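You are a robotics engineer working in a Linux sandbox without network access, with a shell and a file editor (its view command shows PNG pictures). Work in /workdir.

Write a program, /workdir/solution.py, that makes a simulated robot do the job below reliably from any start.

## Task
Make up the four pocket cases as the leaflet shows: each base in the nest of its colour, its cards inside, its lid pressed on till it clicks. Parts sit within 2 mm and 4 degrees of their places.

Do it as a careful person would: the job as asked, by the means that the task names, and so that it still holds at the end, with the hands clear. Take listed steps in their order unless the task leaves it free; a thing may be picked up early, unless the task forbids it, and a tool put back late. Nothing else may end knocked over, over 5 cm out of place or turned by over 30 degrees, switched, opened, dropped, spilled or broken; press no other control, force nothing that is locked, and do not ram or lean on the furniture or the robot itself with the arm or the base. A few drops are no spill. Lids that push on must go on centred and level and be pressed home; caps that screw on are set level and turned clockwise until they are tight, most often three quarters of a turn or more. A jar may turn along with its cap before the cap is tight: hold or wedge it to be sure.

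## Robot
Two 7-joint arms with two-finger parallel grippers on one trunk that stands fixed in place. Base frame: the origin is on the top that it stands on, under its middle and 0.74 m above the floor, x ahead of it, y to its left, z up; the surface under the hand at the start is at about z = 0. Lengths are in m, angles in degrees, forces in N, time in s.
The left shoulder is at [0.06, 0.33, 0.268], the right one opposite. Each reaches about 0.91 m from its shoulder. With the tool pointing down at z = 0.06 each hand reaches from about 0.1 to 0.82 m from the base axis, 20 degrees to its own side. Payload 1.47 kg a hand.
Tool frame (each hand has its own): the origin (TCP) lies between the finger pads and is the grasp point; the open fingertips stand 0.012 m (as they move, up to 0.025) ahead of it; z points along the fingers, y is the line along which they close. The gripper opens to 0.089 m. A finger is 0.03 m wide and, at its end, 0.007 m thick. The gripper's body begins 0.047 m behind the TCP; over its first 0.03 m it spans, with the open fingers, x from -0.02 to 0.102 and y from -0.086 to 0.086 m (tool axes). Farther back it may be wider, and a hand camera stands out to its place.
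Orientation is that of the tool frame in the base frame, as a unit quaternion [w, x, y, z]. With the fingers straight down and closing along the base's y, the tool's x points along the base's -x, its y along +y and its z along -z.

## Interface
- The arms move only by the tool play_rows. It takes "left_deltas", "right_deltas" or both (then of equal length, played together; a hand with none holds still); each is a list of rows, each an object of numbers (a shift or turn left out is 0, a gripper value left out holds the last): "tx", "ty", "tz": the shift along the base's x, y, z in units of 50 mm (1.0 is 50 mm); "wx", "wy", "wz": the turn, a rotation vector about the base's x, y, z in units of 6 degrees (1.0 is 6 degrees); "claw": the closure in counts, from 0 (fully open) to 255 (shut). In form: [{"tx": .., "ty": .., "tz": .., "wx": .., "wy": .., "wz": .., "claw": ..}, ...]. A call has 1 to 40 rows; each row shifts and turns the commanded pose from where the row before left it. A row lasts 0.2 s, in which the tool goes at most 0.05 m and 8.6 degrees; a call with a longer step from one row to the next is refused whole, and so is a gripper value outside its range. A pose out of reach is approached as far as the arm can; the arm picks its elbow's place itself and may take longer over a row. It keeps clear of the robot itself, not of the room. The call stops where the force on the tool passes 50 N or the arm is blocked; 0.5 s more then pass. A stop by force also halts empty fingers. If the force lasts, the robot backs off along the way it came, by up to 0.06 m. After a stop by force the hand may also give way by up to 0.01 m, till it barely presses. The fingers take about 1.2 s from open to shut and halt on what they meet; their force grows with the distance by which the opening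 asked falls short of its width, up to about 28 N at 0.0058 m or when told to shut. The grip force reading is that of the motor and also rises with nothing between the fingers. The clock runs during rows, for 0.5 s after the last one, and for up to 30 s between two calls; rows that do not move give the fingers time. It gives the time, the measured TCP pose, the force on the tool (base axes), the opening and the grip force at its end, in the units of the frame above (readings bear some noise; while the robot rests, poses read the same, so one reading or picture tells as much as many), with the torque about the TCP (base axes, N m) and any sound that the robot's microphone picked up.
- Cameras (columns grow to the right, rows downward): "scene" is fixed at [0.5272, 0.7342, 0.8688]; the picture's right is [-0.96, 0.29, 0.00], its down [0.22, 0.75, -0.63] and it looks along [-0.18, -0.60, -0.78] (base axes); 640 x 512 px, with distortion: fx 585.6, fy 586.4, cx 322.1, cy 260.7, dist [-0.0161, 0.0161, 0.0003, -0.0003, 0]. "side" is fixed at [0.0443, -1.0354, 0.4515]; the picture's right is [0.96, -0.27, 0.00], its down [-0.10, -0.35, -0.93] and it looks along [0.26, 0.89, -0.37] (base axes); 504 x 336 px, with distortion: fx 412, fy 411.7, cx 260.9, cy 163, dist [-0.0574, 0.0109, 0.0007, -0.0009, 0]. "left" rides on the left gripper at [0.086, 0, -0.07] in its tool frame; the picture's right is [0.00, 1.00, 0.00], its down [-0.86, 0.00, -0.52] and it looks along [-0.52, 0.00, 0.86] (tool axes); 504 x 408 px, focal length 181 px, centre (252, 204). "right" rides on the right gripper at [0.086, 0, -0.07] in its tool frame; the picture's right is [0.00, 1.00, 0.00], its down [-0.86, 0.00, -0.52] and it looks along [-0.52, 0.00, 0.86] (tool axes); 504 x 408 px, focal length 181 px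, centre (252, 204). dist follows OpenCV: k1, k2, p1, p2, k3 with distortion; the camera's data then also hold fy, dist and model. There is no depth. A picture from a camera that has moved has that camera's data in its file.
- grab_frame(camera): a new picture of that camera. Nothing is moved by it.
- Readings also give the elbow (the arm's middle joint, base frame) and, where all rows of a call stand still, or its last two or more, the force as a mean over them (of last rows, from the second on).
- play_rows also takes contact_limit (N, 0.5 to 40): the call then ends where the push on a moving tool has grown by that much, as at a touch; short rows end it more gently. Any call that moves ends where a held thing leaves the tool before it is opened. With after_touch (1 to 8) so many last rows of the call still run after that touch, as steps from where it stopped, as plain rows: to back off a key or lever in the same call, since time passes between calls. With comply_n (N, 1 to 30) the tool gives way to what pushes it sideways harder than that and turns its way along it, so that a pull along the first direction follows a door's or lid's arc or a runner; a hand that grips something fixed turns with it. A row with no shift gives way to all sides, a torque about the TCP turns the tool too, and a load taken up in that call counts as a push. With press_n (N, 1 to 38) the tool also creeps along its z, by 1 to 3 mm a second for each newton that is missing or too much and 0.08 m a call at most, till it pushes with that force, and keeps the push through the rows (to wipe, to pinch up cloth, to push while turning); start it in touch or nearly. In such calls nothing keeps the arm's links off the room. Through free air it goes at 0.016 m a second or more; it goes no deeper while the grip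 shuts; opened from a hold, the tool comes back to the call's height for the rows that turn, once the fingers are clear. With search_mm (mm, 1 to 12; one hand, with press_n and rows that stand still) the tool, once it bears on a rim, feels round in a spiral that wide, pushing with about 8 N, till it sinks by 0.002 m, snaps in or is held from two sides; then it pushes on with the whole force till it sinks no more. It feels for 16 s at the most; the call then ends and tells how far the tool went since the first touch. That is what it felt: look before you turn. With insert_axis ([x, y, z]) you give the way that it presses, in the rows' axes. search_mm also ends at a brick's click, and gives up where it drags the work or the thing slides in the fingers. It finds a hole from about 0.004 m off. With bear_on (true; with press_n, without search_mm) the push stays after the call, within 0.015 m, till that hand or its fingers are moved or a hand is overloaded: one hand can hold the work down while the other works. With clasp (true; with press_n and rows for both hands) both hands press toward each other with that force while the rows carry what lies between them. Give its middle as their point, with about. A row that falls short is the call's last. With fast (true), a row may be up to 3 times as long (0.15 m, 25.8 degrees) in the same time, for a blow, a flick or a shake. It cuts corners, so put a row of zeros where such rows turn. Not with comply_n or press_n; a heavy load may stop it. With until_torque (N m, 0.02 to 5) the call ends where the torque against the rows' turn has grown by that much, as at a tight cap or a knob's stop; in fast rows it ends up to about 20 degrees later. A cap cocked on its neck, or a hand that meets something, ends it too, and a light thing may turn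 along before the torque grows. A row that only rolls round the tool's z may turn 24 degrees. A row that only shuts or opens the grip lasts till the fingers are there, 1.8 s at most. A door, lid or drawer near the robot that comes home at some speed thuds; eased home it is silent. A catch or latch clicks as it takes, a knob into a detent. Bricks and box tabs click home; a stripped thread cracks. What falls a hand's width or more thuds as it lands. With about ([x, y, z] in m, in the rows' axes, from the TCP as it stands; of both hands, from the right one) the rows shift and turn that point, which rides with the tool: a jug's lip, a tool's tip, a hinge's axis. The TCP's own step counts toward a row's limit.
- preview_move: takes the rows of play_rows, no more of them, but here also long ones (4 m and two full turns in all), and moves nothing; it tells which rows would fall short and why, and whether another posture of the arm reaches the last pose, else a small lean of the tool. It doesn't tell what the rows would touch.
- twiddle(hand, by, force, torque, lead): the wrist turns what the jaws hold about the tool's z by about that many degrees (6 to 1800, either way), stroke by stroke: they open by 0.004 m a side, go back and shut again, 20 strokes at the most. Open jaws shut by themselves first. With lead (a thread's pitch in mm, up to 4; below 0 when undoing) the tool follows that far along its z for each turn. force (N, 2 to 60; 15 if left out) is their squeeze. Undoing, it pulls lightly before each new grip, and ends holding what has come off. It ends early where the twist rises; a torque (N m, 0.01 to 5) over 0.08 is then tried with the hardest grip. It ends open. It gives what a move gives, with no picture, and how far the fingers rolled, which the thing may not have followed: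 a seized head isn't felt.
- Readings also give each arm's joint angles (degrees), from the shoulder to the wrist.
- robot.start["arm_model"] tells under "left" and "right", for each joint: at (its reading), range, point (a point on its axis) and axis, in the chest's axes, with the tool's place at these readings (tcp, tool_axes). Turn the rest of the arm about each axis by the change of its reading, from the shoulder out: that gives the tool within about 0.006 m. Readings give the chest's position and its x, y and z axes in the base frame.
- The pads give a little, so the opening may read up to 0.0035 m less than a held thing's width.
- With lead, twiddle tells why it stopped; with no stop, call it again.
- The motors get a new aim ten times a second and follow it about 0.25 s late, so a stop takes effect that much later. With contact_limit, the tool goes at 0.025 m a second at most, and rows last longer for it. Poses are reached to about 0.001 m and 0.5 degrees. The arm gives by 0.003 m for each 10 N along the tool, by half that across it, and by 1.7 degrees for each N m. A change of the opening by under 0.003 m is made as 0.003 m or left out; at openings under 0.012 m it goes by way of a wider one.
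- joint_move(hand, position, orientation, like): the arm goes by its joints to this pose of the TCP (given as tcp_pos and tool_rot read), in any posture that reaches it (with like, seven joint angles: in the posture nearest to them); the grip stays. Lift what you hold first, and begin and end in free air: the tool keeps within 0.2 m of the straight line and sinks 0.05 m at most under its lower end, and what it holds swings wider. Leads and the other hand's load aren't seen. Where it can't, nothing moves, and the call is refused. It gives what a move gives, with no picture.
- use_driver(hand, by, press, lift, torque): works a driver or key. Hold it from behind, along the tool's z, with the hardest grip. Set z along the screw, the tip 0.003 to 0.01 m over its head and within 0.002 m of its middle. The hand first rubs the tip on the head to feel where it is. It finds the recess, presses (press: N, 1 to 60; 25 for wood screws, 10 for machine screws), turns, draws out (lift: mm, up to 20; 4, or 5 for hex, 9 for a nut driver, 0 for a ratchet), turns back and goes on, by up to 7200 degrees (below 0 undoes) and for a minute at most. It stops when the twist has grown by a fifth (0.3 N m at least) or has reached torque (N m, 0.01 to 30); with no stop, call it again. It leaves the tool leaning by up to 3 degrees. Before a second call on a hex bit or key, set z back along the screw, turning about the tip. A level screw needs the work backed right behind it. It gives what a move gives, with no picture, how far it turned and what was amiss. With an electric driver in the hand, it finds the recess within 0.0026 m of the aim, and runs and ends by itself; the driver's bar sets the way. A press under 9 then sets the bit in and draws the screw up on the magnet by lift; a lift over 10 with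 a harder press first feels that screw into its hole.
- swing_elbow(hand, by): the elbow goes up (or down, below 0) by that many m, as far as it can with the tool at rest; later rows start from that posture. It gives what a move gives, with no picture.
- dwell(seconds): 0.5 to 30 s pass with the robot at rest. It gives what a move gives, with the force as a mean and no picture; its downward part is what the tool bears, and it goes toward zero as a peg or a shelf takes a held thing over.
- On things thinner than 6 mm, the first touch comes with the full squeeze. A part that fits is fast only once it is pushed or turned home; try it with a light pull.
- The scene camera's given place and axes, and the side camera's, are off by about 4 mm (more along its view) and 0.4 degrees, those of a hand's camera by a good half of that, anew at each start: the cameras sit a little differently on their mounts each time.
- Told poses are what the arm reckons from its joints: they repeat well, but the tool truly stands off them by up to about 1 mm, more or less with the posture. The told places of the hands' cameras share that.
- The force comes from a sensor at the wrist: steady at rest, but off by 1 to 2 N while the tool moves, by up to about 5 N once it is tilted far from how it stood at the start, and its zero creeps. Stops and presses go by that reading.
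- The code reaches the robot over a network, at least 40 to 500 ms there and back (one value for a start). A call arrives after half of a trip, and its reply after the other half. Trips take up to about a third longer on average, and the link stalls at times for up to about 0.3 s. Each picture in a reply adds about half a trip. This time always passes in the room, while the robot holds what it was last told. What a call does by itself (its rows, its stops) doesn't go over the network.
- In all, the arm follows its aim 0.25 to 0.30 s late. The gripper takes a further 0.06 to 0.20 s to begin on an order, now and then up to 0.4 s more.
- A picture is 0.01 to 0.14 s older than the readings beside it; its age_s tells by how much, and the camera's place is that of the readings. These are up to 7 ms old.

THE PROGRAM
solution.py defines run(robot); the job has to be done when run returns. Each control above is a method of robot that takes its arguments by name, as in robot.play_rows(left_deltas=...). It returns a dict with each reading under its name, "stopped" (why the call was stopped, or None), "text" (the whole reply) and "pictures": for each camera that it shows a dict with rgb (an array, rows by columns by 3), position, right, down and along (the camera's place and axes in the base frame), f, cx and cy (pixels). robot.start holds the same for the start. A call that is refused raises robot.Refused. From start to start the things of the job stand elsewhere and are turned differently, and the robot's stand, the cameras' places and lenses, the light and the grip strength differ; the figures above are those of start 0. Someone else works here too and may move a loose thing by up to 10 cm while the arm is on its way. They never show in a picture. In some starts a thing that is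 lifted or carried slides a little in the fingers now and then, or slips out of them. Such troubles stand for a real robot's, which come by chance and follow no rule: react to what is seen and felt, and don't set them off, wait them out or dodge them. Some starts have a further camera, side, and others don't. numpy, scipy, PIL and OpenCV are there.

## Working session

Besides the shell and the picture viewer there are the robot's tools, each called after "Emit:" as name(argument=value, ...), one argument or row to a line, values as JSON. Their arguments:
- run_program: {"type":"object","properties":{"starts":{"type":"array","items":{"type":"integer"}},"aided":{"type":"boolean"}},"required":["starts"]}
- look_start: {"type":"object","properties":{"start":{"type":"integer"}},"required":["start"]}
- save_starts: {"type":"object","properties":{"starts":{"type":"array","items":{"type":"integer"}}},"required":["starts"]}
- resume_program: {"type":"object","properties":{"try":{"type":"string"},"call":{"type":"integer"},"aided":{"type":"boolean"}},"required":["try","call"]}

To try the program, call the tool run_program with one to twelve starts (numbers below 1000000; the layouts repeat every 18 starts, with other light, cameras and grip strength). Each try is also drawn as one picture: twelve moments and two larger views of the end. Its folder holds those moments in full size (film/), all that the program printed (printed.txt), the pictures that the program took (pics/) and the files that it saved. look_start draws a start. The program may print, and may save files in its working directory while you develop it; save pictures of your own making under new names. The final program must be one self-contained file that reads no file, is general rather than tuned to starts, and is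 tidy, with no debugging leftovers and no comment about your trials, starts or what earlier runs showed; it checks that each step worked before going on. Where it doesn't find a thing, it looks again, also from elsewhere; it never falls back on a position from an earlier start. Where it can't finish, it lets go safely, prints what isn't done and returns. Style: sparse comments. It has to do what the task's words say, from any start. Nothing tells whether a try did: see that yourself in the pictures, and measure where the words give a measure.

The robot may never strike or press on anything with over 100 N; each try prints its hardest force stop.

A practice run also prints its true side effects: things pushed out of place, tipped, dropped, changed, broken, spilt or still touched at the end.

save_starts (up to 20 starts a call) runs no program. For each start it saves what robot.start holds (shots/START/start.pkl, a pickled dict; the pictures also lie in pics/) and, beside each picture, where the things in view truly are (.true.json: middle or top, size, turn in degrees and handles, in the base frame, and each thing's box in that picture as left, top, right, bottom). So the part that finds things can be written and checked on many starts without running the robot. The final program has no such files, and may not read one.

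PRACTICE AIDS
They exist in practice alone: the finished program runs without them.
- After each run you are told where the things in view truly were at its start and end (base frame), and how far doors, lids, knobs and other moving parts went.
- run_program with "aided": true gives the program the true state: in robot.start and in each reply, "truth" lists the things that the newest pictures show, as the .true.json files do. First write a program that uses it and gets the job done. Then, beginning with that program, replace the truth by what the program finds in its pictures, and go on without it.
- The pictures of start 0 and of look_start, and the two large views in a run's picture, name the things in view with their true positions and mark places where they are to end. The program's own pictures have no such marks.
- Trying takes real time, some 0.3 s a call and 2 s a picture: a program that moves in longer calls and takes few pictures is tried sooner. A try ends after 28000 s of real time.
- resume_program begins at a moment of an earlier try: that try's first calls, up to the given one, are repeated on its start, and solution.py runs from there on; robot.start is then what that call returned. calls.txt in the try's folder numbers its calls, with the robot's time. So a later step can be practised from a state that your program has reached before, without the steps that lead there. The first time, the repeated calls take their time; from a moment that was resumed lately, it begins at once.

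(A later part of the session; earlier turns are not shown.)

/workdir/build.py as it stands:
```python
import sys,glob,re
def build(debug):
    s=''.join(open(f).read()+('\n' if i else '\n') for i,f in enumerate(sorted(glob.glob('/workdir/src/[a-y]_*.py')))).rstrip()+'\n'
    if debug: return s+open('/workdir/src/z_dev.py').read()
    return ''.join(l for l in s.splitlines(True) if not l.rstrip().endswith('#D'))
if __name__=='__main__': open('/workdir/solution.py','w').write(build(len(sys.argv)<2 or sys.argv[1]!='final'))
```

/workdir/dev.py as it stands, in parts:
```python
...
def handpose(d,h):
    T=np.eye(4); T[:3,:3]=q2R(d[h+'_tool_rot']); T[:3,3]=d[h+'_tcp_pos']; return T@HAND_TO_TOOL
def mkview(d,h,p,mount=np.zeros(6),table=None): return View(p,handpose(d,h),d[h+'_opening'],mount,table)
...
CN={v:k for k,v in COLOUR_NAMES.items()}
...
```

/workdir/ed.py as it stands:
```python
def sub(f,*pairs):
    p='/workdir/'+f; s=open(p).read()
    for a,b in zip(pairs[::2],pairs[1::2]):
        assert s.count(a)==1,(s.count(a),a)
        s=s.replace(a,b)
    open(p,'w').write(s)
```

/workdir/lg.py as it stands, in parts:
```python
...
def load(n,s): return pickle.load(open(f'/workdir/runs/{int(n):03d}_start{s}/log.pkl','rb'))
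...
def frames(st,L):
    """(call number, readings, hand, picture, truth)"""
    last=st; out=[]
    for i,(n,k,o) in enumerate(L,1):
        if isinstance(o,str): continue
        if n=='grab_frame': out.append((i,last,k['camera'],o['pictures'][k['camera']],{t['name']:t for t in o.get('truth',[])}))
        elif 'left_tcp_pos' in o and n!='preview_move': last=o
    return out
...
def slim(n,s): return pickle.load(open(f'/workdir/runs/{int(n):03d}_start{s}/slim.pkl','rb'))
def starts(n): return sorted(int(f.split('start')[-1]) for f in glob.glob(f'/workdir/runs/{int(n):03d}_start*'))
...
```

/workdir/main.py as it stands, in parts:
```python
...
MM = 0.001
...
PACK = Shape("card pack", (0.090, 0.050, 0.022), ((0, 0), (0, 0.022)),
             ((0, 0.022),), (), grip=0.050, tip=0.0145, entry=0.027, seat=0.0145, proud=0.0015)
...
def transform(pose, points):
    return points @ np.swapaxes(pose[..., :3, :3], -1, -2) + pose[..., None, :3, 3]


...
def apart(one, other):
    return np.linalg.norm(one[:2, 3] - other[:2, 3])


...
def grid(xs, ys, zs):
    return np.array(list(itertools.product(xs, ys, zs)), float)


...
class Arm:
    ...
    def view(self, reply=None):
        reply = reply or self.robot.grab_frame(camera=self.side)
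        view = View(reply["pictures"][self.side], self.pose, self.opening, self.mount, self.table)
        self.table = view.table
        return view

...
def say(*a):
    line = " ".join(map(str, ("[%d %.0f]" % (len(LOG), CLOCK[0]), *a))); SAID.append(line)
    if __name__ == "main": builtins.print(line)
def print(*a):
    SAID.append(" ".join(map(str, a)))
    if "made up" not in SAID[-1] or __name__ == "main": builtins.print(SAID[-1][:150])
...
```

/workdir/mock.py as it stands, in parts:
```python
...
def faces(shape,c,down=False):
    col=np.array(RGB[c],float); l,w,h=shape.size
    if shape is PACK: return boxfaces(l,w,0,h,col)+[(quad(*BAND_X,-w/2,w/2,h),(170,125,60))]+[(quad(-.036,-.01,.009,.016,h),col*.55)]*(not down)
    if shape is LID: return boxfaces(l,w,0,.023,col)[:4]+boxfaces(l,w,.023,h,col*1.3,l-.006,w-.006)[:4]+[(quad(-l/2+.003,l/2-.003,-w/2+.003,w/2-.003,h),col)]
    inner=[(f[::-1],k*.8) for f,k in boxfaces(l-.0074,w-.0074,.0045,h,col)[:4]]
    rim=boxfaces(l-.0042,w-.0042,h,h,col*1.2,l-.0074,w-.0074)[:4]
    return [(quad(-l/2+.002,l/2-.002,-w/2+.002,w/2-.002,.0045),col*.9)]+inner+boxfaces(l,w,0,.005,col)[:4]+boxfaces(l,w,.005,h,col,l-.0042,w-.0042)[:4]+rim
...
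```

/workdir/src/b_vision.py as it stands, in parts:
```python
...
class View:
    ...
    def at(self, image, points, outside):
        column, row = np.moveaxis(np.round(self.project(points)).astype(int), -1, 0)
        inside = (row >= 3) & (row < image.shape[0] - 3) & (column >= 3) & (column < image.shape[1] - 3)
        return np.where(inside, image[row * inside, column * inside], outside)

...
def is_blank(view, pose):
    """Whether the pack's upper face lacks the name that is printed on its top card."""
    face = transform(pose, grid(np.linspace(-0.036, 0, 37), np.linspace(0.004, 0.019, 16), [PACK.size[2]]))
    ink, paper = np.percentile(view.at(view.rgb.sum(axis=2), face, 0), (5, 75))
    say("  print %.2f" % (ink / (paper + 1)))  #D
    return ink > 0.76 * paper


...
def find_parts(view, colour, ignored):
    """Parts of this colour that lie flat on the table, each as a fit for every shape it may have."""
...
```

View /workdir/a.png

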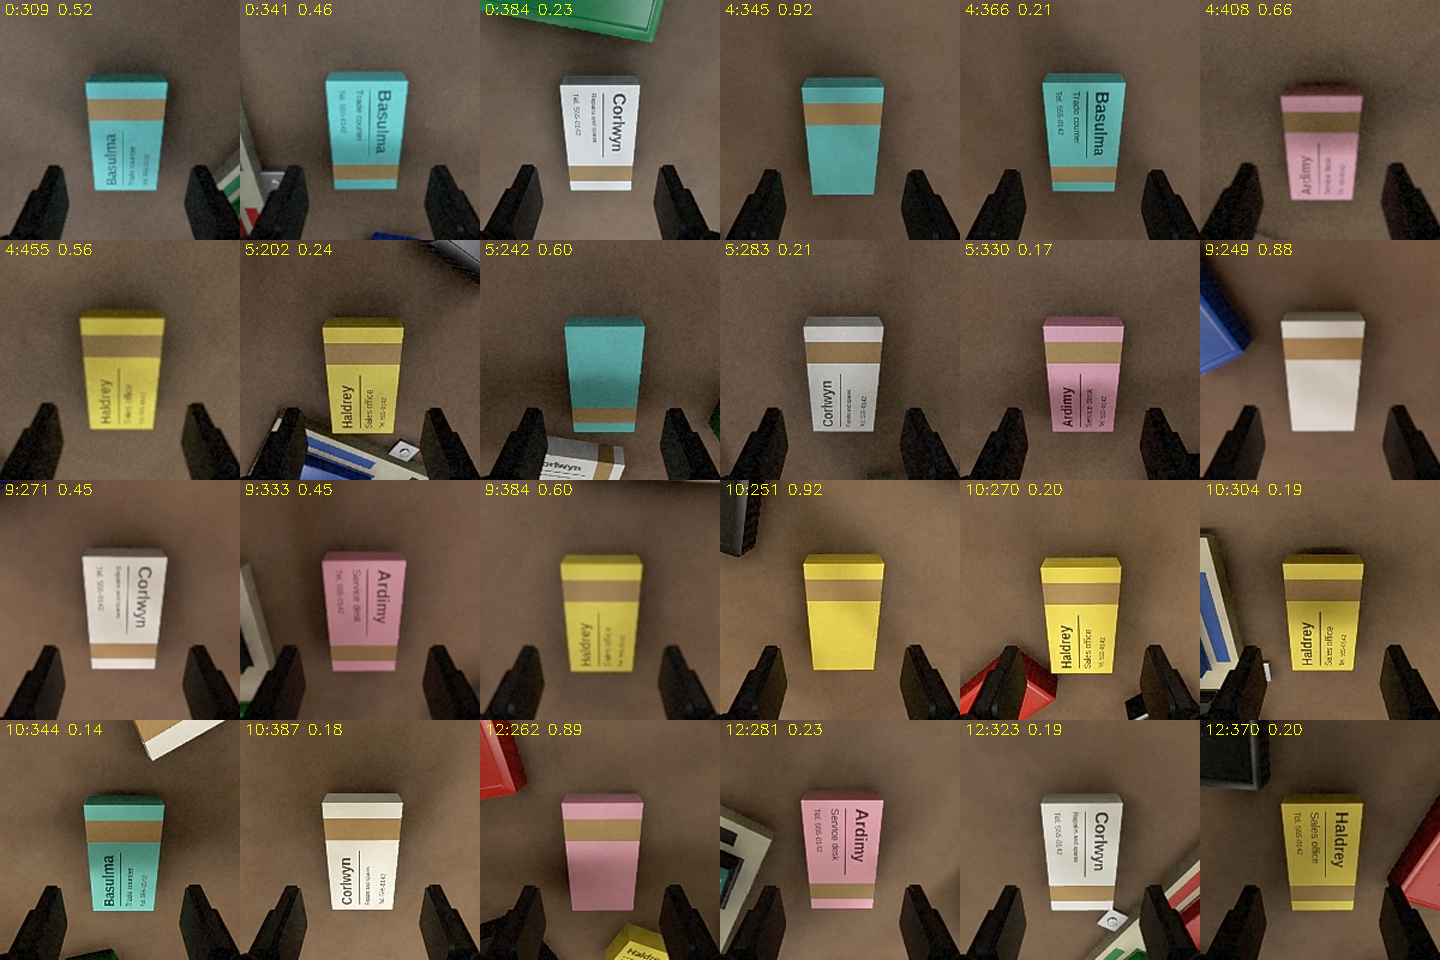

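```bash
cd /workdir && cat > /tmp/pk2.py <<'E'
import sys; sys.path.insert(0,'/workdir')
from lg import *
import re
out=[]
for n in (21,20,19):
  for s in starts(n):
    if not os.path.exists(f'/workdir/runs/{n:03d}_start{s}/log.pkl'): continue
    st,L=load(n,s); F=frames(st,L); table={}
    for i,d,h,p,th in F:
        T=handpose(d,h)
        if not (0.06<T[2,3]<0.1) or d[h+'_opening']<0.055: continue
        for name,t in th.items():
            if 'pack' in name and np.hypot(*(np.array(t['centre'][:2])-T[:2,3]))<0.03 and t['centre'][2]<0.013 and (t['tilt']<3 or t['tilt']>177):
                v=mkview(d,h,p,table=table.get(h)); table[h]=v.table; c=CN[name.split()[0]]
                f=[x[PACK] for x in find_parts(v,c,np.zeros_like(v.blocked))]
                if not f: continue
                f=min(f,key=lambda f:apart(f.pose,T))
                face=transform(f.pose,grid(np.linspace(-0.04,0.012,53),np.linspace(-0.021,0.021,43),[0.022]))
                g=v.at(v.rgb.sum(axis=2),face,0).reshape(53,43); b=v.at(v.blocked,face,True).reshape(53,43)
                out.append((n,s,i,name,t['tilt']>90,g,b))
pickle.dump(out,open('/tmp/faces.pkl','wb')); print(len(out),sum(o[4] for o in out))
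E
timeout 550 python3 /tmp/pk2.py
```

```text
205 24
```

```bash
cd /workdir && cat > /tmp/pk3.py <<'E'
import pickle,numpy as np,cv2
O=pickle.load(open('/tmp/faces.pkl','rb'))
def feats(g):
    r={}
    for nm,G in (('name',g[4:41,25:41]),('all',g[2:46,2:41]),('name2',g[2:42,20:41])):
        L=np.log(G+10).astype('f4')
        for s1,s2 in ((.01,2),(1,3),(.7,2)):
            d=cv2.GaussianBlur(L,(0,0),s1,borderType=cv2.BORDER_REPLICATE)-cv2.GaussianBlur(L,(0,0),s2,borderType=cv2.BORDER_REPLICATE)
            r[nm,s1,s2,'std']=d.std(); r[nm,s1,s2,'p']=np.percentile(abs(d),80)
    return r
F=[feats(o[5]) for o in O]; down=np.array([o[4] for o in O])
print('blocked',sum(o[6].mean()>.02 for o in O))
for k in F[0]:
    v=np.array([f[k] for f in F]); print(k,'down max %.4f med %.4f'%(v[down].max(),np.median(v[down])),'up min',np.sort(v[~down])[:4].round(4),'ratio %.2f'%(v[~down].min()/v[down].max()))
E
python3 /tmp/pk3.py
```

```text
blocked 0
('name', 0.01, 2, 'std') down max 0.0243 med 0.0144 up min [0.0944 0.0948 0.0987 0.0988] ratio 3.88
('name', 0.01, 2, 'p') down max 0.0306 med 0.0182 up min [0.1109 0.1131 0.1141 0.1153] ratio 3.63
('name', 1, 3, 'std') down max 0.0146 med 0.0081 up min [0.0664 0.069  0.0692 0.0693] ratio 4.56
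('name', 1, 3, 'p') down max 0.0186 med 0.0104 up min [0.0774 0.0784 0.0785 0.0786] ratio 4.17
('name', 0.7, 2, 'std') down max 0.0132 med 0.0080 up min [0.0601 0.0608 0.0621 0.0625] ratio 4.54
('name', 0.7, 2, 'p') down max 0.0165 med 0.0099 up min [0.0712 0.0715 0.0724 0.073 ] ratio 4.31
('all', 0.01, 2, 'std') down max 0.0265 med 0.0143 up min [0.0821 0.0829 0.0829 0.0829] ratio 3.09
('all', 0.01, 2, 'p') down max 0.0325 med 0.0181 up min [0.0902 0.0909 0.0919 0.0942] ratio 2.78
('all', 1, 3, 'std') down max 0.0139 med 0.0078 up min [0.0595 0.0608 0.0612 0.0616] ratio 4.30
('all', 1, 3, 'p') down max 0.0175 med 0.0100 up min [0.0722 0.073  0.0731 0.0733] ratio 4.13
('all', 0.7, 2, 'std') down max 0.0141 med 0.0079 up min [0.0547 0.0549 0.0549 0.0553] ratio 3.90
('all', 0.7, 2, 'p') down max 0.0176 med 0.0100 up min [0.0629 0.0642 0.0651 0.0658] ratio 3.57
('name2', 0.01, 2, 'std') down max 0.0247 med 0.0147 up min [0.096  0.0967 0.0979 0.0982] ratio 3.89
('name2', 0.01, 2, 'p') down max 0.0308 med 0.0183 up min [0.1115 0.1117 0.1127 0.1168] ratio 3.63
('name2', 1, 3, 'std') down max 0.0141 med 0.0082 up min [0.0673 0.0675 0.0675 0.0675] ratio 4.79
('name2', 1, 3, 'p') down max 0.0182 med 0.0102 up min [0.0792 0.0798 0.0799 0.0804] ratio 4.34
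('name2', 0.7, 2, 'std') down max 0.0132 med 0.0082 up min [0.062  0.0622 0.0625 0.0625] ratio 4.70
('name2', 0.7, 2, 'p') down max 0.0166 med 0.0101 up min [0.0701 0.0714 0.0728 0.0743] ratio 4.21
```

```bash
cd /workdir && python3 - <<'E'
from ed import sub
sub('src/b_vision.py','''    face = transform(pose, grid(np.linspace(-0.036, 0, 37), np.linspace(0.004, 0.019, 16), [PACK.size[2]]))
    ink, paper = np.percentile(view.at(view.rgb.sum(axis=2), face, 0), (5, 75))
    say("  print %.2f" % (ink / (paper + 1)))  #D
    return ink > 0.76 * paper
''','''    face = transform(pose, grid(np.arange(-38, 2) * MM, np.arange(20) * MM, [PACK.size[2]]))
    shades = np.log(view.at(view.rgb.sum(axis=2), face, 0) + 10).reshape(40, 20)
    detail = cv2.GaussianBlur(shades, (0, 0), 1) - cv2.GaussianBlur(shades, (0, 0), 3)
    say("  print %.3f" % detail.std())  #D
    return detail.std() < 0.03
''')
E
cat > /tmp/pk4.py <<'E'
import pickle,numpy as np,cv2
O=pickle.load(open('/tmp/faces.pkl','rb')); down=np.array([o[4] for o in O]); v=[]
for o in O:
    s=np.log(o[5][2:42,21:41]+10); v.append((cv2.GaussianBlur(s,(0,0),1)-cv2.GaussianBlur(s,(0,0),3)).std())
v=np.array(v); print(v[down].max(),v[~down].min())
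E
python3 /tmp/pk4.py
cat > /tmp/tl.py <<'E'
import sys; sys.path.insert(0,'/workdir')
from lg import *
for d in sorted(glob.glob('/workdir/runs/*_start*')):
    n,s=d.split('/')[-1].split('_start')
    if not os.path.exists(d+'/slim.pkl'): continue
    try: st,L=slim(n,s)
    except Exception as e: continue
    seen={}
    for i,(nm,k,o) in enumerate(L,1):
        if isinstance(o,dict) and nm=='grab_frame':
            for t in o.get('truth',[]):
                if 'tilt' in t and t['name']!='leaflet' and 25<t['tilt'] and t['centre'][2]<0.06: seen.setdefault((t['name'],round(t['tilt']/10)*10,round(t['centre'][2],2)),i)
    if seen and int(n)<20: print(n,s,seen)
E
timeout 500 python3 /tmp/tl.py; ls runs | sed 's/_start.*//' | uniq -c | tr '\n' ' '; df -h /workdir | tail -1
```

```text
0.015745912 0.06977029
018 4 {('red pocket case lid', 30, 0.04): 509, ('red pocket case lid', 90, 0.04): 612, ('red pocket case lid', 110, 0.05): 1054}
019 10 {('green pocket case lid', 180, 0.01): 283, ('green pocket case lid', 180, 0.06): 318, ('green pocket case lid', 90, 0.03): 335, ('green pocket case lid', 50, 0.03): 486}
019 9 {('red pocket case lid', 30, 0.03): 370}
      1 002       1 003       1 004       1 005       1 006       1 007       1 008       1 010       1 011       4 012       8 013      10 014       6 015      12 016       8 018       8 019       6 020       6 021 /dev/vda        252G  9.8G   72G  13% /
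```

```bash
cd /workdir && python3 build.py && cp -r src /tmp/src_v22
```

```text
(no output)
```

Emit:
run_program(
  starts=[73,74,75,79,80,83,85,86,87,88,89,78],
)

```text
start 73: the program ran to its end; ended at 438 s after 294 calls; force stops 0; side effects: none; picture: runs/022_start73/film.png
truly, at the start (base frame, m): red pocket case base middle [0.27, -0.186, 0.009], turned -88.0 degrees; white card pack middle [0.576, 0.298, 0.011], turned -142.0 degrees; blue pocket case base middle [0.144, 0.209, 0.009], turned -138.0 degrees; yellow card pack middle [0.398, -0.279, 0.011], turned -71.0 degrees; green pocket case base middle [0.437, 0.221, 0.009], turned -171.0 degrees; pink card pack middle [0.131, -0.194, 0.011], turned -146.0 degrees; black pocket case base middle [0.401, -0.13, 0.009], turned -101.0 degrees; teal card pack middle [0.312, 0.256, 0.011], turned -168.0 degrees; red pocket case lid middle [0.202, -0.418, 0.013], turned 136.0 degrees; blue pocket case lid middle [0.403, 0.417, 0.013], turned -161.0 degrees; green pocket case lid middle [0.132, 0.458, 0.013], turned 36.0 degrees; black pocket case lid middle [0.405, -0.444, 0.013], turned -43.0 degrees; leaflet middle [0.633, -0.04, 0.133], turned -86.0 degrees
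truly, at the end (base frame, m): red pocket case base middle [0.417, 0.103, 0.018], turned -90.0 degrees; white card pack middle [0.418, 0.103, 0.025], turned -90.0 degrees; blue pocket case base middle [0.417, -0.002, 0.018], turned -90.0 degrees; yellow card pack middle [0.418, -0.002, 0.025], turned -90.0 degrees; green pocket case base middle [0.293, 0.102, 0.018], turned 90.0 degrees; pink card pack middle [0.294, 0.102, 0.025], turned -90.0 degrees; black pocket case base middle [0.293, -0.001, 0.018], turned -90.0 degrees; teal card pack middle [0.294, -0.002, 0.025], turned -90.0 degrees; red pocket case lid middle [0.417, 0.103, 0.027], turned -90.0 degrees; blue pocket case lid middle [0.417, -0.002, 0.027], turned 90.0 degrees; green pocket case lid middle [0.293, 0.102, 0.027], turned -90.0 degrees; black pocket case lid middle [0.293, -0.001, 0.027], turned 90.0 degrees

start 74: the program ran to its end; ended at 549 s after 368 calls; force stops 0; side effects: none; picture: runs/022_start74/film.png
truly, at the start (base frame, m): red pocket case base middle [0.114, -0.072, 0.009], turned -3.0 degrees; white card pack middle [0.372, 0.347, 0.011], turned -94.0 degrees; blue pocket case base middle [0.215, 0.229, 0.009], turned 88.0 degrees; yellow card pack middle [0.311, -0.297, 0.011], turned -111.0 degrees; green pocket case base middle [0.42, 0.225, 0.009], turned -122.0 degrees; pink card pack middle [0.215, -0.184, 0.011], turned 99.0 degrees; black pocket case base middle [0.407, -0.175, 0.009], turned -36.0 degrees; teal card pack middle [0.268, 0.352, 0.011], turned -159.0 degrees; red pocket case lid middle [0.22, -0.427, 0.013], turned -26.0 degrees; blue pocket case lid middle [0.346, 0.495, 0.013], turned 136.0 degrees; green pocket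 case lid middle [0.109, 0.448, 0.013], turned 122.0 degrees; black pocket case lid middle [0.374, -0.469, 0.013], turned 103.0 degrees; leaflet middle [0.609, 0.059, 0.133], turned -90.0 degrees
truly, at the end (base frame, m): red pocket case base middle [0.367, 0.102, 0.018], turned -90.0 degrees; white card pack middle [0.367, 0.102, 0.025], turned -90.0 degrees; blue pocket case base middle [0.367, -0.002, 0.018], turned 90.0 degrees; green pocket case base middle [0.243, 0.102, 0.018], turned -90.0 degrees; pink card pack middle [0.243, 0.102, 0.025], turned -90.0 degrees; black pocket case base middle [0.243, -0.002, 0.018], turned -90.0 degrees; teal card pack middle [0.243, -0.002, 0.025], turned -90.0 degrees; red pocket case lid middle [0.367, 0.102, 0.027], turned 90.0 degrees; blue pocket case lid middle [0.367, -0.002, 0.027], turned 90.0 degrees; green pocket case lid middle [0.243, 0.102, 0.027], turned 90.0 degrees; black pocket case lid middle [0.243, -0.002, 0.027], turned -90.0 degrees
green base: it has shifted in the fingers
teal card pack: it slipped out of the fingers
pink card pack: it has shifted in the fingers
red lid: it has shifted in the fingers

start 75: the program ran to its end; ended at 553 s after 307 calls; force stops 0; side effects: none; picture: runs/022_start75/film.png
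truly, at the start (base frame, m): red pocket case base middle [0.326, -0.176, 0.009], turned -88.0 degrees; white card pack middle [0.334, 0.583, 0.011], turned 10.0 degrees; blue pocket case base middle [0.274, 0.344, 0.009], turned 23.0 degrees; yellow card pack middle [0.067, -0.204, 0.011], turned 97.0 degrees; green pocket case base middle [0.429, 0.344, 0.009], turned -108.0 degrees; pink card pack middle [0.277, -0.282, 0.011], turned 165.0 degrees; black pocket case base middle [0.433, -0.055, 0.009], turned -80.0 degrees; teal card pack middle [0.175, 0.412, 0.011], turned 10.0 degrees; red pocket case lid middle [0.148, 0.058, 0.013], turned 22.0 degrees; blue pocket case lid middle [0.461, 0.637, 0.013], turned -107.0 degrees; green pocket case lid middle [0.194, 0.656, 0.013], turned 15.0 degrees; black pocket case lid middle [0.458, -0.196, 0.013], turned 118.0 degrees; leaflet middle [0.639, 0.071, 0.133], turned -92.0 degrees
truly, at the end (base frame, m): red pocket case base middle [0.417, 0.202, 0.018], turned -90.0 degrees; white card pack middle [0.418, 0.202, 0.025], turned -90.0 degrees; blue pocket case base middle [0.417, 0.098, 0.018], turned -90.0 degrees; yellow card pack middle [0.417, 0.098, 0.025], turned -90.0 degrees; green pocket case base middle [0.293, 0.202, 0.018], turned -90.0 degrees; pink card pack middle [0.293, 0.202, 0.025], turned -90.0 degrees; black pocket case base middle [0.293, 0.099, 0.018], turned -90.0 degrees; teal card pack middle [0.294, 0.099, 0.025], turned -90.0 degrees; red pocket case lid middle [0.417, 0.202, 0.027], turned 90.0 degrees; blue pocket case lid middle [0.417, 0.098, 0.027], turned -90.0 degrees; green pocket case lid middle [0.293, 0.202, 0.027], turned -90.0 degrees; black pocket case lid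 middle [0.293, 0.099, 0.027], turned 90.0 degrees

start 79: the program ran to its end; ended at 487 s after 301 calls; force stops 0; side effects: none; picture: runs/022_start79/film.png
truly, at the start (base frame, m): red pocket case base middle [0.136, -0.009, 0.009], turned -155.0 degrees; white card pack middle [0.484, 0.509, 0.011], turned -71.0 degrees; blue pocket case base middle [0.26, 0.392, 0.009], turned 150.0 degrees; yellow card pack middle [0.358, -0.048, 0.011], turned -135.0 degrees; green pocket case base middle [0.403, 0.415, 0.009], turned -97.0 degrees; pink card pack middle [0.253, -0.101, 0.011], turned -23.0 degrees; black pocket case base middle [0.371, -0.173, 0.009], turned 4.0 degrees; teal card pack middle [0.118, 0.441, 0.011], turned -100.0 degrees; red pocket case lid middle [0.06, -0.14, 0.013], turned 124.0 degrees; blue pocket case lid middle [0.266, 0.519, 0.013], turned -108.0 degrees; green pocket case lid middle [0.16, 0.66, 0.013], turned -90.0 degrees; black pocket case lid middle [0.097, 0.12, 0.013], turned 161.0 degrees; leaflet middle [0.589, 0.215, 0.133], turned -93.0 degrees
truly, at the end (base frame, m): red pocket case base middle [0.367, 0.252, 0.018], turned -90.0 degrees; white card pack middle [0.367, 0.252, 0.025], turned -90.0 degrees; blue pocket case base middle [0.367, 0.148, 0.018], turned 90.0 degrees; yellow card pack middle [0.367, 0.147, 0.025], turned -90.0 degrees; green pocket case base middle [0.243, 0.252, 0.018], turned -90.0 degrees; pink card pack middle [0.243, 0.252, 0.025], turned -90.0 degrees; black pocket case base middle [0.243, 0.149, 0.018], turned 90.0 degrees; teal card pack middle [0.244, 0.148, 0.025], turned -90.0 degrees; red pocket case lid middle [0.367, 0.252, 0.027],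 turned -90.0 degrees; blue pocket case lid middle [0.367, 0.148, 0.027], turned -90.0 degrees; green pocket case lid middle [0.243, 0.252, 0.027], turned 90.0 degrees; black pocket case lid middle [0.243, 0.149, 0.027], turned 90.0 degrees

start 80: the program ran to its end; ended at 597 s after 375 calls; force stops 0; side effects: none; picture: runs/022_start80/film.png
truly, at the start (base frame, m): red pocket case base middle [0.12, -0.096, 0.009], turned 96.0 degrees; white card pack middle [0.433, 0.445, 0.011], turned 169.0 degrees; blue pocket case base middle [0.215, 0.34, 0.009], turned 41.0 degrees; yellow card pack middle [0.356, -0.223, 0.011], turned 35.0 degrees; green pocket case base middle [0.362, 0.295, 0.009], turned -87.0 degrees; pink card pack middle [0.163, -0.198, 0.011], turned -98.0 degrees; black pocket case base middle [0.286, -0.088, 0.009], turned 18.0 degrees; teal card pack middle [0.019, 0.459, 0.011], turned -1.0 degrees; red pocket case lid middle [0.227, -0.338, 0.013], turned -133.0 degrees; blue pocket case lid middle [0.409, 0.554, 0.013], turned -91.0 degrees; green pocket case lid middle [0.21, 0.529, 0.013], turned 9.0 degrees; black pocket case lid middle [0.385, -0.392, 0.013], turned -37.0 degrees; leaflet middle [0.588, 0.078, 0.133], turned -95.0 degrees
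truly, at the end (base frame, m): red pocket case base middle [0.367, 0.153, 0.018], turned 90.0 degrees; white card pack middle [0.368, 0.152, 0.025], turned -90.0 degrees; blue pocket case base middle [0.367, 0.048, 0.018], turned -90.0 degrees; yellow card pack middle [0.367, 0.048, 0.025], turned -90.0 degrees; green pocket case base middle [0.243, 0.152, 0.018], turned -90.0 degrees; pink card pack middle [0.243, 0.151, 0.025], turned -90.0 degrees; black pocket case base middle [0.243, 0.048, 0.018], turned 90.0 degrees; teal card pack middle [0.243, 0.049, 0.025], turned -90.0 degrees; red pocket case lid middle [0.367, 0.153, 0.027], turned -90.0 degrees; blue pocket case lid middle [0.367, 0.048, 0.027], turned -90.0 degrees; green pocket case lid middle [0.243, 0.152, 0.027], turned -90.0 degrees; black pocket case lid middle [0.243, 0.048, 0.027], turned 90.0 degrees
red base: it has shifted in the fingers
white card pack: it has shifted in the fingers

start 83: the program ran to its end; ended at 833 s after 436 calls; force stops 0; side effects: none; picture: runs/022_start83/film.png
truly, at the start (base frame, m): red pocket case base middle [0.112, -0.009, 0.009], turned -176.0 degrees; white card pack middle [0.45, 0.399, 0.011], turned 75.0 degrees; blue pocket case base middle [0.187, 0.248, 0.009], turned 171.0 degrees; yellow card pack middle [0.319, -0.259, 0.011], turned -103.0 degrees; green pocket case base middle [0.36, 0.229, 0.009], turned 75.0 degrees; pink card pack middle [0.036, -0.204, 0.011], turned 57.0 degrees; black pocket case base middle [0.309, -0.156, 0.009], turned -180.0 degrees; teal card pack middle [0.188, 0.372, 0.011], turned -114.0 degrees; red pocket case lid middle [0.205, -0.367, 0.013], turned 25.0 degrees; blue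 pocket case lid middle [0.421, 0.537, 0.013], turned -22.0 degrees; green pocket case lid middle [0.234, 0.511, 0.013], turned -173.0 degrees; black pocket case lid middle [0.341, -0.424, 0.013], turned -6.0 degrees; leaflet middle [0.59, 0.071, 0.133], turned -86.0 degrees
truly, at the end (base frame, m): red pocket case base middle [0.367, 0.103, 0.018], turned -90.0 degrees; white card pack middle [0.367, 0.102, 0.025], turned -90.0 degrees; blue pocket case base middle [0.367, -0.002, 0.018], turned 90.0 degrees; yellow card pack middle [0.367, -0.002, 0.025], turned -90.0 degrees; green pocket case base middle [0.243, 0.102, 0.018], turned 90.0 degrees; pink card pack middle [0.244, 0.101, 0.025], turned -90.0 degrees; black pocket case base middle [0.243, -0.001, 0.018], turned -90.0 degrees; teal card pack middle [0.244, -0.002, 0.025], turned -90.0 degrees; red pocket case lid middle [0.367, 0.103, 0.027], turned 90.0 degrees; blue pocket case lid middle [0.367, -0.002, 0.027], turned -90.0 degrees; green pocket case lid middle [0.243, 0.102, 0.027], turned 90.0 degrees; black pocket case lid middle [0.243, -0.001, 0.027], turned 90.0 degrees
green base: it has shifted in the fingers
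white card pack: it has shifted in the fingers
yellow card pack: it slipped out of the fingers
red lid: it slipped out of the fingers

start 85: the program ran to its end; ended at 728 s after 425 calls; force stops 0; side effects: none; picture: runs/022_start85/film.png
truly, at the start (base frame, m): red pocket case base middle [0.472, -0.391, 0.009], turned 121.0 degrees; white card pack middle [0.289, 0.125, 0.011], turned 112.0 degrees; blue pocket case base middle [0.191, -0.186, 0.009], turned 124.0 degrees; yellow card pack middle [0.769, -0.263, 0.011], turned 138.0 degrees; green pocket case base middle [0.327, 0.003, 0.009], turned 149.0 degrees; pink card pack middle [0.371, -0.501, 0.011], turned -134.0 degrees; black pocket case base middle [0.61, -0.333, 0.009], turned 61.0 degrees; teal card pack middle [0.18, 0.023, 0.011], turned -24.0 degrees; red pocket case lid middle [0.516, -0.55, 0.013], turned 163.0 degrees; blue pocket case lid middle [0.163, 0.194, 0.013], turned -1.0 degrees; green pocket case lid middle [0.0, 0.125, 0.013], turned 131.0 degrees; black pocket case lid middle [0.724, -0.466, 0.013], turned 40.0 degrees; leaflet middle [0.616, 0.0, 0.133], turned -41.0 degrees
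truly, at the end (base frame, m): red pocket case base middle [0.436, -0.128, 0.018], turned 135.0 degrees; white card pack middle [0.435, -0.128, 0.025], turned -45.0 degrees; blue pocket case base middle [0.509, -0.201, 0.018], turned 135.0 degrees; yellow card pack middle [0.509, -0.202, 0.025], turned -45.0 degrees; green pocket case base middle [0.348, -0.216, 0.018], turned 135.0 degrees; pink card pack middle [0.348, -0.216, 0.025], turned -45.0 degrees; black pocket case base middle [0.421, -0.289, 0.018], turned 135.0 degrees; teal card pack middle [0.421, -0.29, 0.025], turned -45.0 degrees; red pocket case lid middle [0.436, -0.128, 0.027], turned 135.0 degrees; blue pocket case lid middle [0.509, -0.201, 0.027], turned -45.0 degrees; green pocket case lid middle [0.348, -0.216, 0.027], turned 135.0 degrees; black pocket case lid middle [0.421, -0.289, 0.027], turned 135.0 degrees; leaflet middle [0.616, 0.0, 0.133], turned -41.0 degrees
blue base: the arm didn't get down to it
blue base: it slipped out of the fingers
blue base: it has shifted in the fingers
yellow card pack: it slipped out of the fingers
blue lid: it has shifted in the fingers
black lid: it has shifted in the fingers

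start 86: the program ran to its end; ended at 538 s after 336 calls; force stops 0; side effects: none; picture: runs/022_start86/film.png
truly, at the start (base frame, m): red pocket case base middle [0.2, -0.324, 0.009], turned -27.0 degrees; white card pack middle [0.459, 0.192, 0.011], turned -53.0 degrees; blue pocket case base middle [0.258, 0.064, 0.009], turned 97.0 degrees; yellow card pack middle [0.48, -0.436, 0.011], turned -22.0 degrees; green pocket case base middle [0.392, 0.071, 0.009], turned 112.0 degrees; pink card pack middle [0.145, -0.463, 0.011], turned -156.0 degrees; black pocket case base middle [0.326, -0.374, 0.009], turned -145.0 degrees; teal card pack middle [0.095, 0.035, 0.011], turned -174.0 degrees; red pocket case lid middle [0.283, -0.54, 0.013], turned 135.0 degrees; blue pocket case lid middle [0.393, 0.34, 0.013], turned -41.0 degrees; green pocket case lid middle [0.225, 0.237, 0.013], turned -18.0 degrees; black pocket case lid middle [0.581, -0.544, 0.013], turned -98.0 degrees; leaflet middle [0.62, -0.136, 0.133], turned -100.0 degrees
truly, at the end (base frame, m): red pocket case base middle [0.417, -0.098, 0.018], turned -90.0 degrees; white card pack middle [0.418, -0.097, 0.025], turned -90.0 degrees; blue pocket case base middle [0.417, -0.203, 0.018], turned 90.0 degrees; yellow card pack middle [0.418, -0.202, 0.025], turned -90.0 degrees; green pocket case base middle [0.293, -0.098, 0.018], turned 90.0 degrees; pink card pack middle [0.293, -0.097, 0.025], turned -90.0 degrees; black pocket case base middle [0.293, -0.202, 0.018], turned -90.0 degrees; teal card pack middle [0.292, -0.203, 0.025], turned -90.0 degrees; red pocket case lid middle [0.417, -0.098, 0.027], turned -90.0 degrees; blue pocket case lid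 middle [0.417, -0.203, 0.027], turned -90.0 degrees; green pocket case lid middle [0.293, -0.098, 0.027], turned -90.0 degrees; black pocket case lid middle [0.293, -0.202, 0.027], turned -90.0 degrees

start 87: the program ran to its end; ended at 694 s after 411 calls; force stops 0; side effects: none; picture: runs/022_start87/film.png
truly, at the start (base frame, m): red pocket case base middle [0.096, -0.217, 0.009], turned -78.0 degrees; white card pack middle [0.406, 0.257, 0.011], turned -82.0 degrees; blue pocket case base middle [0.169, 0.087, 0.009], turned -90.0 degrees; yellow card pack middle [0.457, -0.26, 0.011], turned 2.0 degrees; green pocket case base middle [0.411, 0.144, 0.009], turned 29.0 degrees; pink card pack middle [0.252, -0.384, 0.011], turned -178.0 degrees; black pocket case base middle [0.232, -0.245, 0.009], turned -169.0 degrees; teal card pack middle [0.193, 0.24, 0.011], turned -78.0 degrees; red pocket case lid middle [0.174, -0.548, 0.013], turned 104.0 degrees; blue pocket case lid middle [0.443, 0.407, 0.013], turned 26.0 degrees; green pocket case lid middle [0.187, 0.383, 0.013], turned 31.0 degrees; black pocket case lid middle [0.53, -0.462, 0.013], turned 173.0 degrees; leaflet middle [0.646, -0.092, 0.133], turned -87.0 degrees
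truly, at the end (base frame, m): red pocket case base middle [0.417, 0.003, 0.018], turned -90.0 degrees; white card pack middle [0.418, 0.003, 0.025], turned -90.0 degrees; blue pocket case base middle [0.417, -0.102, 0.018], turned -90.0 degrees; yellow card pack middle [0.417, -0.102, 0.025], turned -90.0 degrees; green pocket case base middle [0.293, 0.002, 0.018], turned 90.0 degrees; pink card pack middle [0.294, 0.001, 0.025], turned -90.0 degrees; black pocket case base middle [0.294, -0.101, 0.018], turned -90.0 degrees; teal card pack middle [0.294, -0.101, 0.025], turned -90.0 degrees; red pocket case lid middle [0.417, 0.003, 0.027], turned -90.0 degrees; blue pocket case lid middle [0.417, -0.102, 0.027], turned -90.0 degrees; green pocket case lid middle [0.293, 0.002, 0.027], turned -90.0 degrees; black pocket case lid middle [0.294, -0.101, 0.027], turned -90.0 degrees
green lid: it didn't go in

start 88: the program ran to its end; ended at 493 s after 280 calls; force stops 0; side effects: none; picture: runs/022_start88/film.png
truly, at the start (base frame, m): red pocket case base middle [0.108, 0.077, 0.009], turned -98.0 degrees; white card pack middle [0.459, 0.482, 0.011], turned -113.0 degrees; blue pocket case base middle [0.239, 0.306, 0.009], turned 73.0 degrees; yellow card pack middle [0.291, -0.313, 0.011], turned 121.0 degrees; green pocket case base middle [0.429, 0.343, 0.009], turned 8.0 degrees; pink card pack middle [0.292, -0.158, 0.011], turned 161.0 degrees; black pocket case base middle [0.44, -0.096, 0.009], turned -126.0 degrees; teal card pack middle [0.337, 0.446, 0.011], turned -17.0 degrees; red pocket case lid middle [0.154, -0.2, 0.013], turned -148.0 degrees; blue pocket case lid middle [0.436, 0.638, 0.013], turned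 36.0 degrees; green pocket case lid middle [0.185, 0.507, 0.013], turned -137.0 degrees; black pocket case lid middle [0.472, -0.316, 0.013], turned 168.0 degrees; leaflet middle [0.638, 0.276, 0.133], turned -93.0 degrees
truly, at the end (base frame, m): red pocket case base middle [0.417, 0.202, 0.018], turned -90.0 degrees; white card pack middle [0.417, 0.202, 0.025], turned -90.0 degrees; blue pocket case base middle [0.417, 0.098, 0.018], turned 90.0 degrees; yellow card pack middle [0.418, 0.097, 0.025], turned -90.0 degrees; green pocket case base middle [0.293, 0.202, 0.018], turned -90.0 degrees; pink card pack middle [0.293, 0.202, 0.025], turned -90.0 degrees; black pocket case base middle [0.293, 0.099, 0.018], turned -90.0 degrees; teal card pack middle [0.293, 0.099, 0.025], turned -90.0 degrees; red pocket case lid middle [0.417, 0.202, 0.027], turned -90.0 degrees; blue pocket case lid middle [0.417, 0.098, 0.027], turned -90.0 degrees; green pocket case lid middle [0.293, 0.202, 0.027], turned 90.0 degrees; black pocket case lid middle [0.293, 0.099, 0.027], turned -90.0 degrees

start 89: the program ran to its end; ended at 581 s after 369 calls; force stops 0; side effects: none; picture: runs/022_start89/film.png
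truly, at the start (base frame, m): red pocket case base middle [0.225, -0.436, 0.009], turned 179.0 degrees; white card pack middle [0.268, 0.25, 0.011], turned -103.0 degrees; blue pocket case base middle [0.099, -0.181, 0.009], turned 133.0 degrees; yellow card pack middle [0.308, -0.577, 0.011], turned 37.0 degrees; green pocket case base middle [0.385, -0.049, 0.009], turned -136.0 degrees; pink card pack middle [0.103, -0.469, 0.011], turned -134.0 degrees; black pocket case base middle [0.41, -0.475, 0.009], turned -92.0 degrees; teal card pack middle [0.126, 0.031, 0.011], turned 145.0 degrees; red pocket case lid middle [0.24, -0.73, 0.013], turned -16.0 degrees; blue pocket case lid middle [0.422, 0.243, 0.013], turned 19.0 degrees; green pocket case lid middle [0.252, 0.147, 0.013], turned -89.0 degrees; black pocket case lid middle [0.485, -0.581, 0.013], turned 114.0 degrees; leaflet middle [0.627, -0.139, 0.133], turned -97.0 degrees
truly, at the end (base frame, m): red pocket case base middle [0.418, -0.197, 0.018], turned -90.0 degrees; white card pack middle [0.417, -0.198, 0.025], turned -90.0 degrees; blue pocket case base middle [0.418, -0.302, 0.018], turned 90.0 degrees; yellow card pack middle [0.418, -0.302, 0.025], turned -90.0 degrees; green pocket case base middle [0.294, -0.198, 0.018], turned -90.0 degrees; pink card pack middle [0.293, -0.199, 0.025], turned -90.0 degrees; black pocket case base middle [0.293, -0.302, 0.018], turned -90.0 degrees; teal card pack middle [0.293, -0.302, 0.025], turned -90.0 degrees; red pocket case lid middle [0.418, -0.197, 0.027], turned 90.0 degrees; blue pocket case lid middle [0.418, -0.302, 0.027], turned -90.0 degrees; green pocket case lid middle [0.293, -0.199, 0.028], turned -90.0 degrees; black pocket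 case lid middle [0.293, -0.302, 0.027], turned 90.0 degrees; green card pocket middle [0.248, 1.078, 0.025], turned -10.0 degrees
green lid: it has shifted in the fingers
blue lid: it has shifted in the fingers

start 78: the program ran to its end; ended at 428 s after 272 calls; force stops 0; side effects: none; picture: runs/022_start78/film.png
truly, at the start (base frame, m): red pocket case base middle [0.162, -0.076, 0.009], turned -141.0 degrees; white card pack middle [0.499, 0.336, 0.011], turned -29.0 degrees; blue pocket case base middle [0.134, 0.158, 0.009], turned 86.0 degrees; yellow card pack middle [0.259, -0.377, 0.011], turned -34.0 degrees; green pocket case base middle [0.369, 0.262, 0.009], turned -88.0 degrees; pink card pack middle [0.226, -0.21, 0.011], turned 12.0 degrees; black pocket case base middle [0.439, -0.123, 0.009], turned 95.0 degrees; teal card pack middle [0.423, 0.577, 0.011], turned -96.0 degrees; red pocket case lid middle [0.428, -0.489, 0.013], turned -97.0 degrees; blue pocket case lid middle [0.456, 0.473, 0.013], turned -88.0 degrees; green pocket case lid middle [0.239, 0.376, 0.013], turned 162.0 degrees; black pocket case lid middle [0.382, -0.252, 0.013], turned 155.0 degrees; leaflet middle [0.65, -0.005, 0.133], turned -92.0 degrees
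truly, at the end (base frame, m): red pocket case base middle [0.417, 0.103, 0.018], turned -90.0 degrees; white card pack middle [0.418, 0.103, 0.025], turned -90.0 degrees; blue pocket case base middle [0.417, -0.002, 0.018], turned 90.0 degrees; yellow card pack middle [0.417, -0.002, 0.025], turned -90.0 degrees; green pocket case base middle [0.293, 0.102, 0.018], turned -90.0 degrees; pink card pack middle [0.293, 0.102, 0.025], turned -90.0 degrees; black pocket case base middle [0.293, -0.001, 0.018], turned 90.0 degrees; red pocket case lid middle [0.417, 0.103, 0.027], turned -90.0 degrees; blue pocket case lid middle [0.417, -0.002, 0.027], turned -90.0 degrees; green pocket case lid middle [0.293, 0.102, 0.027], turned 90.0 degrees; black pocket case lid middle [0.293, -0.001, 0.027], turned -90.0 degrees
yellow card pack: the arm didn't get down to it
```

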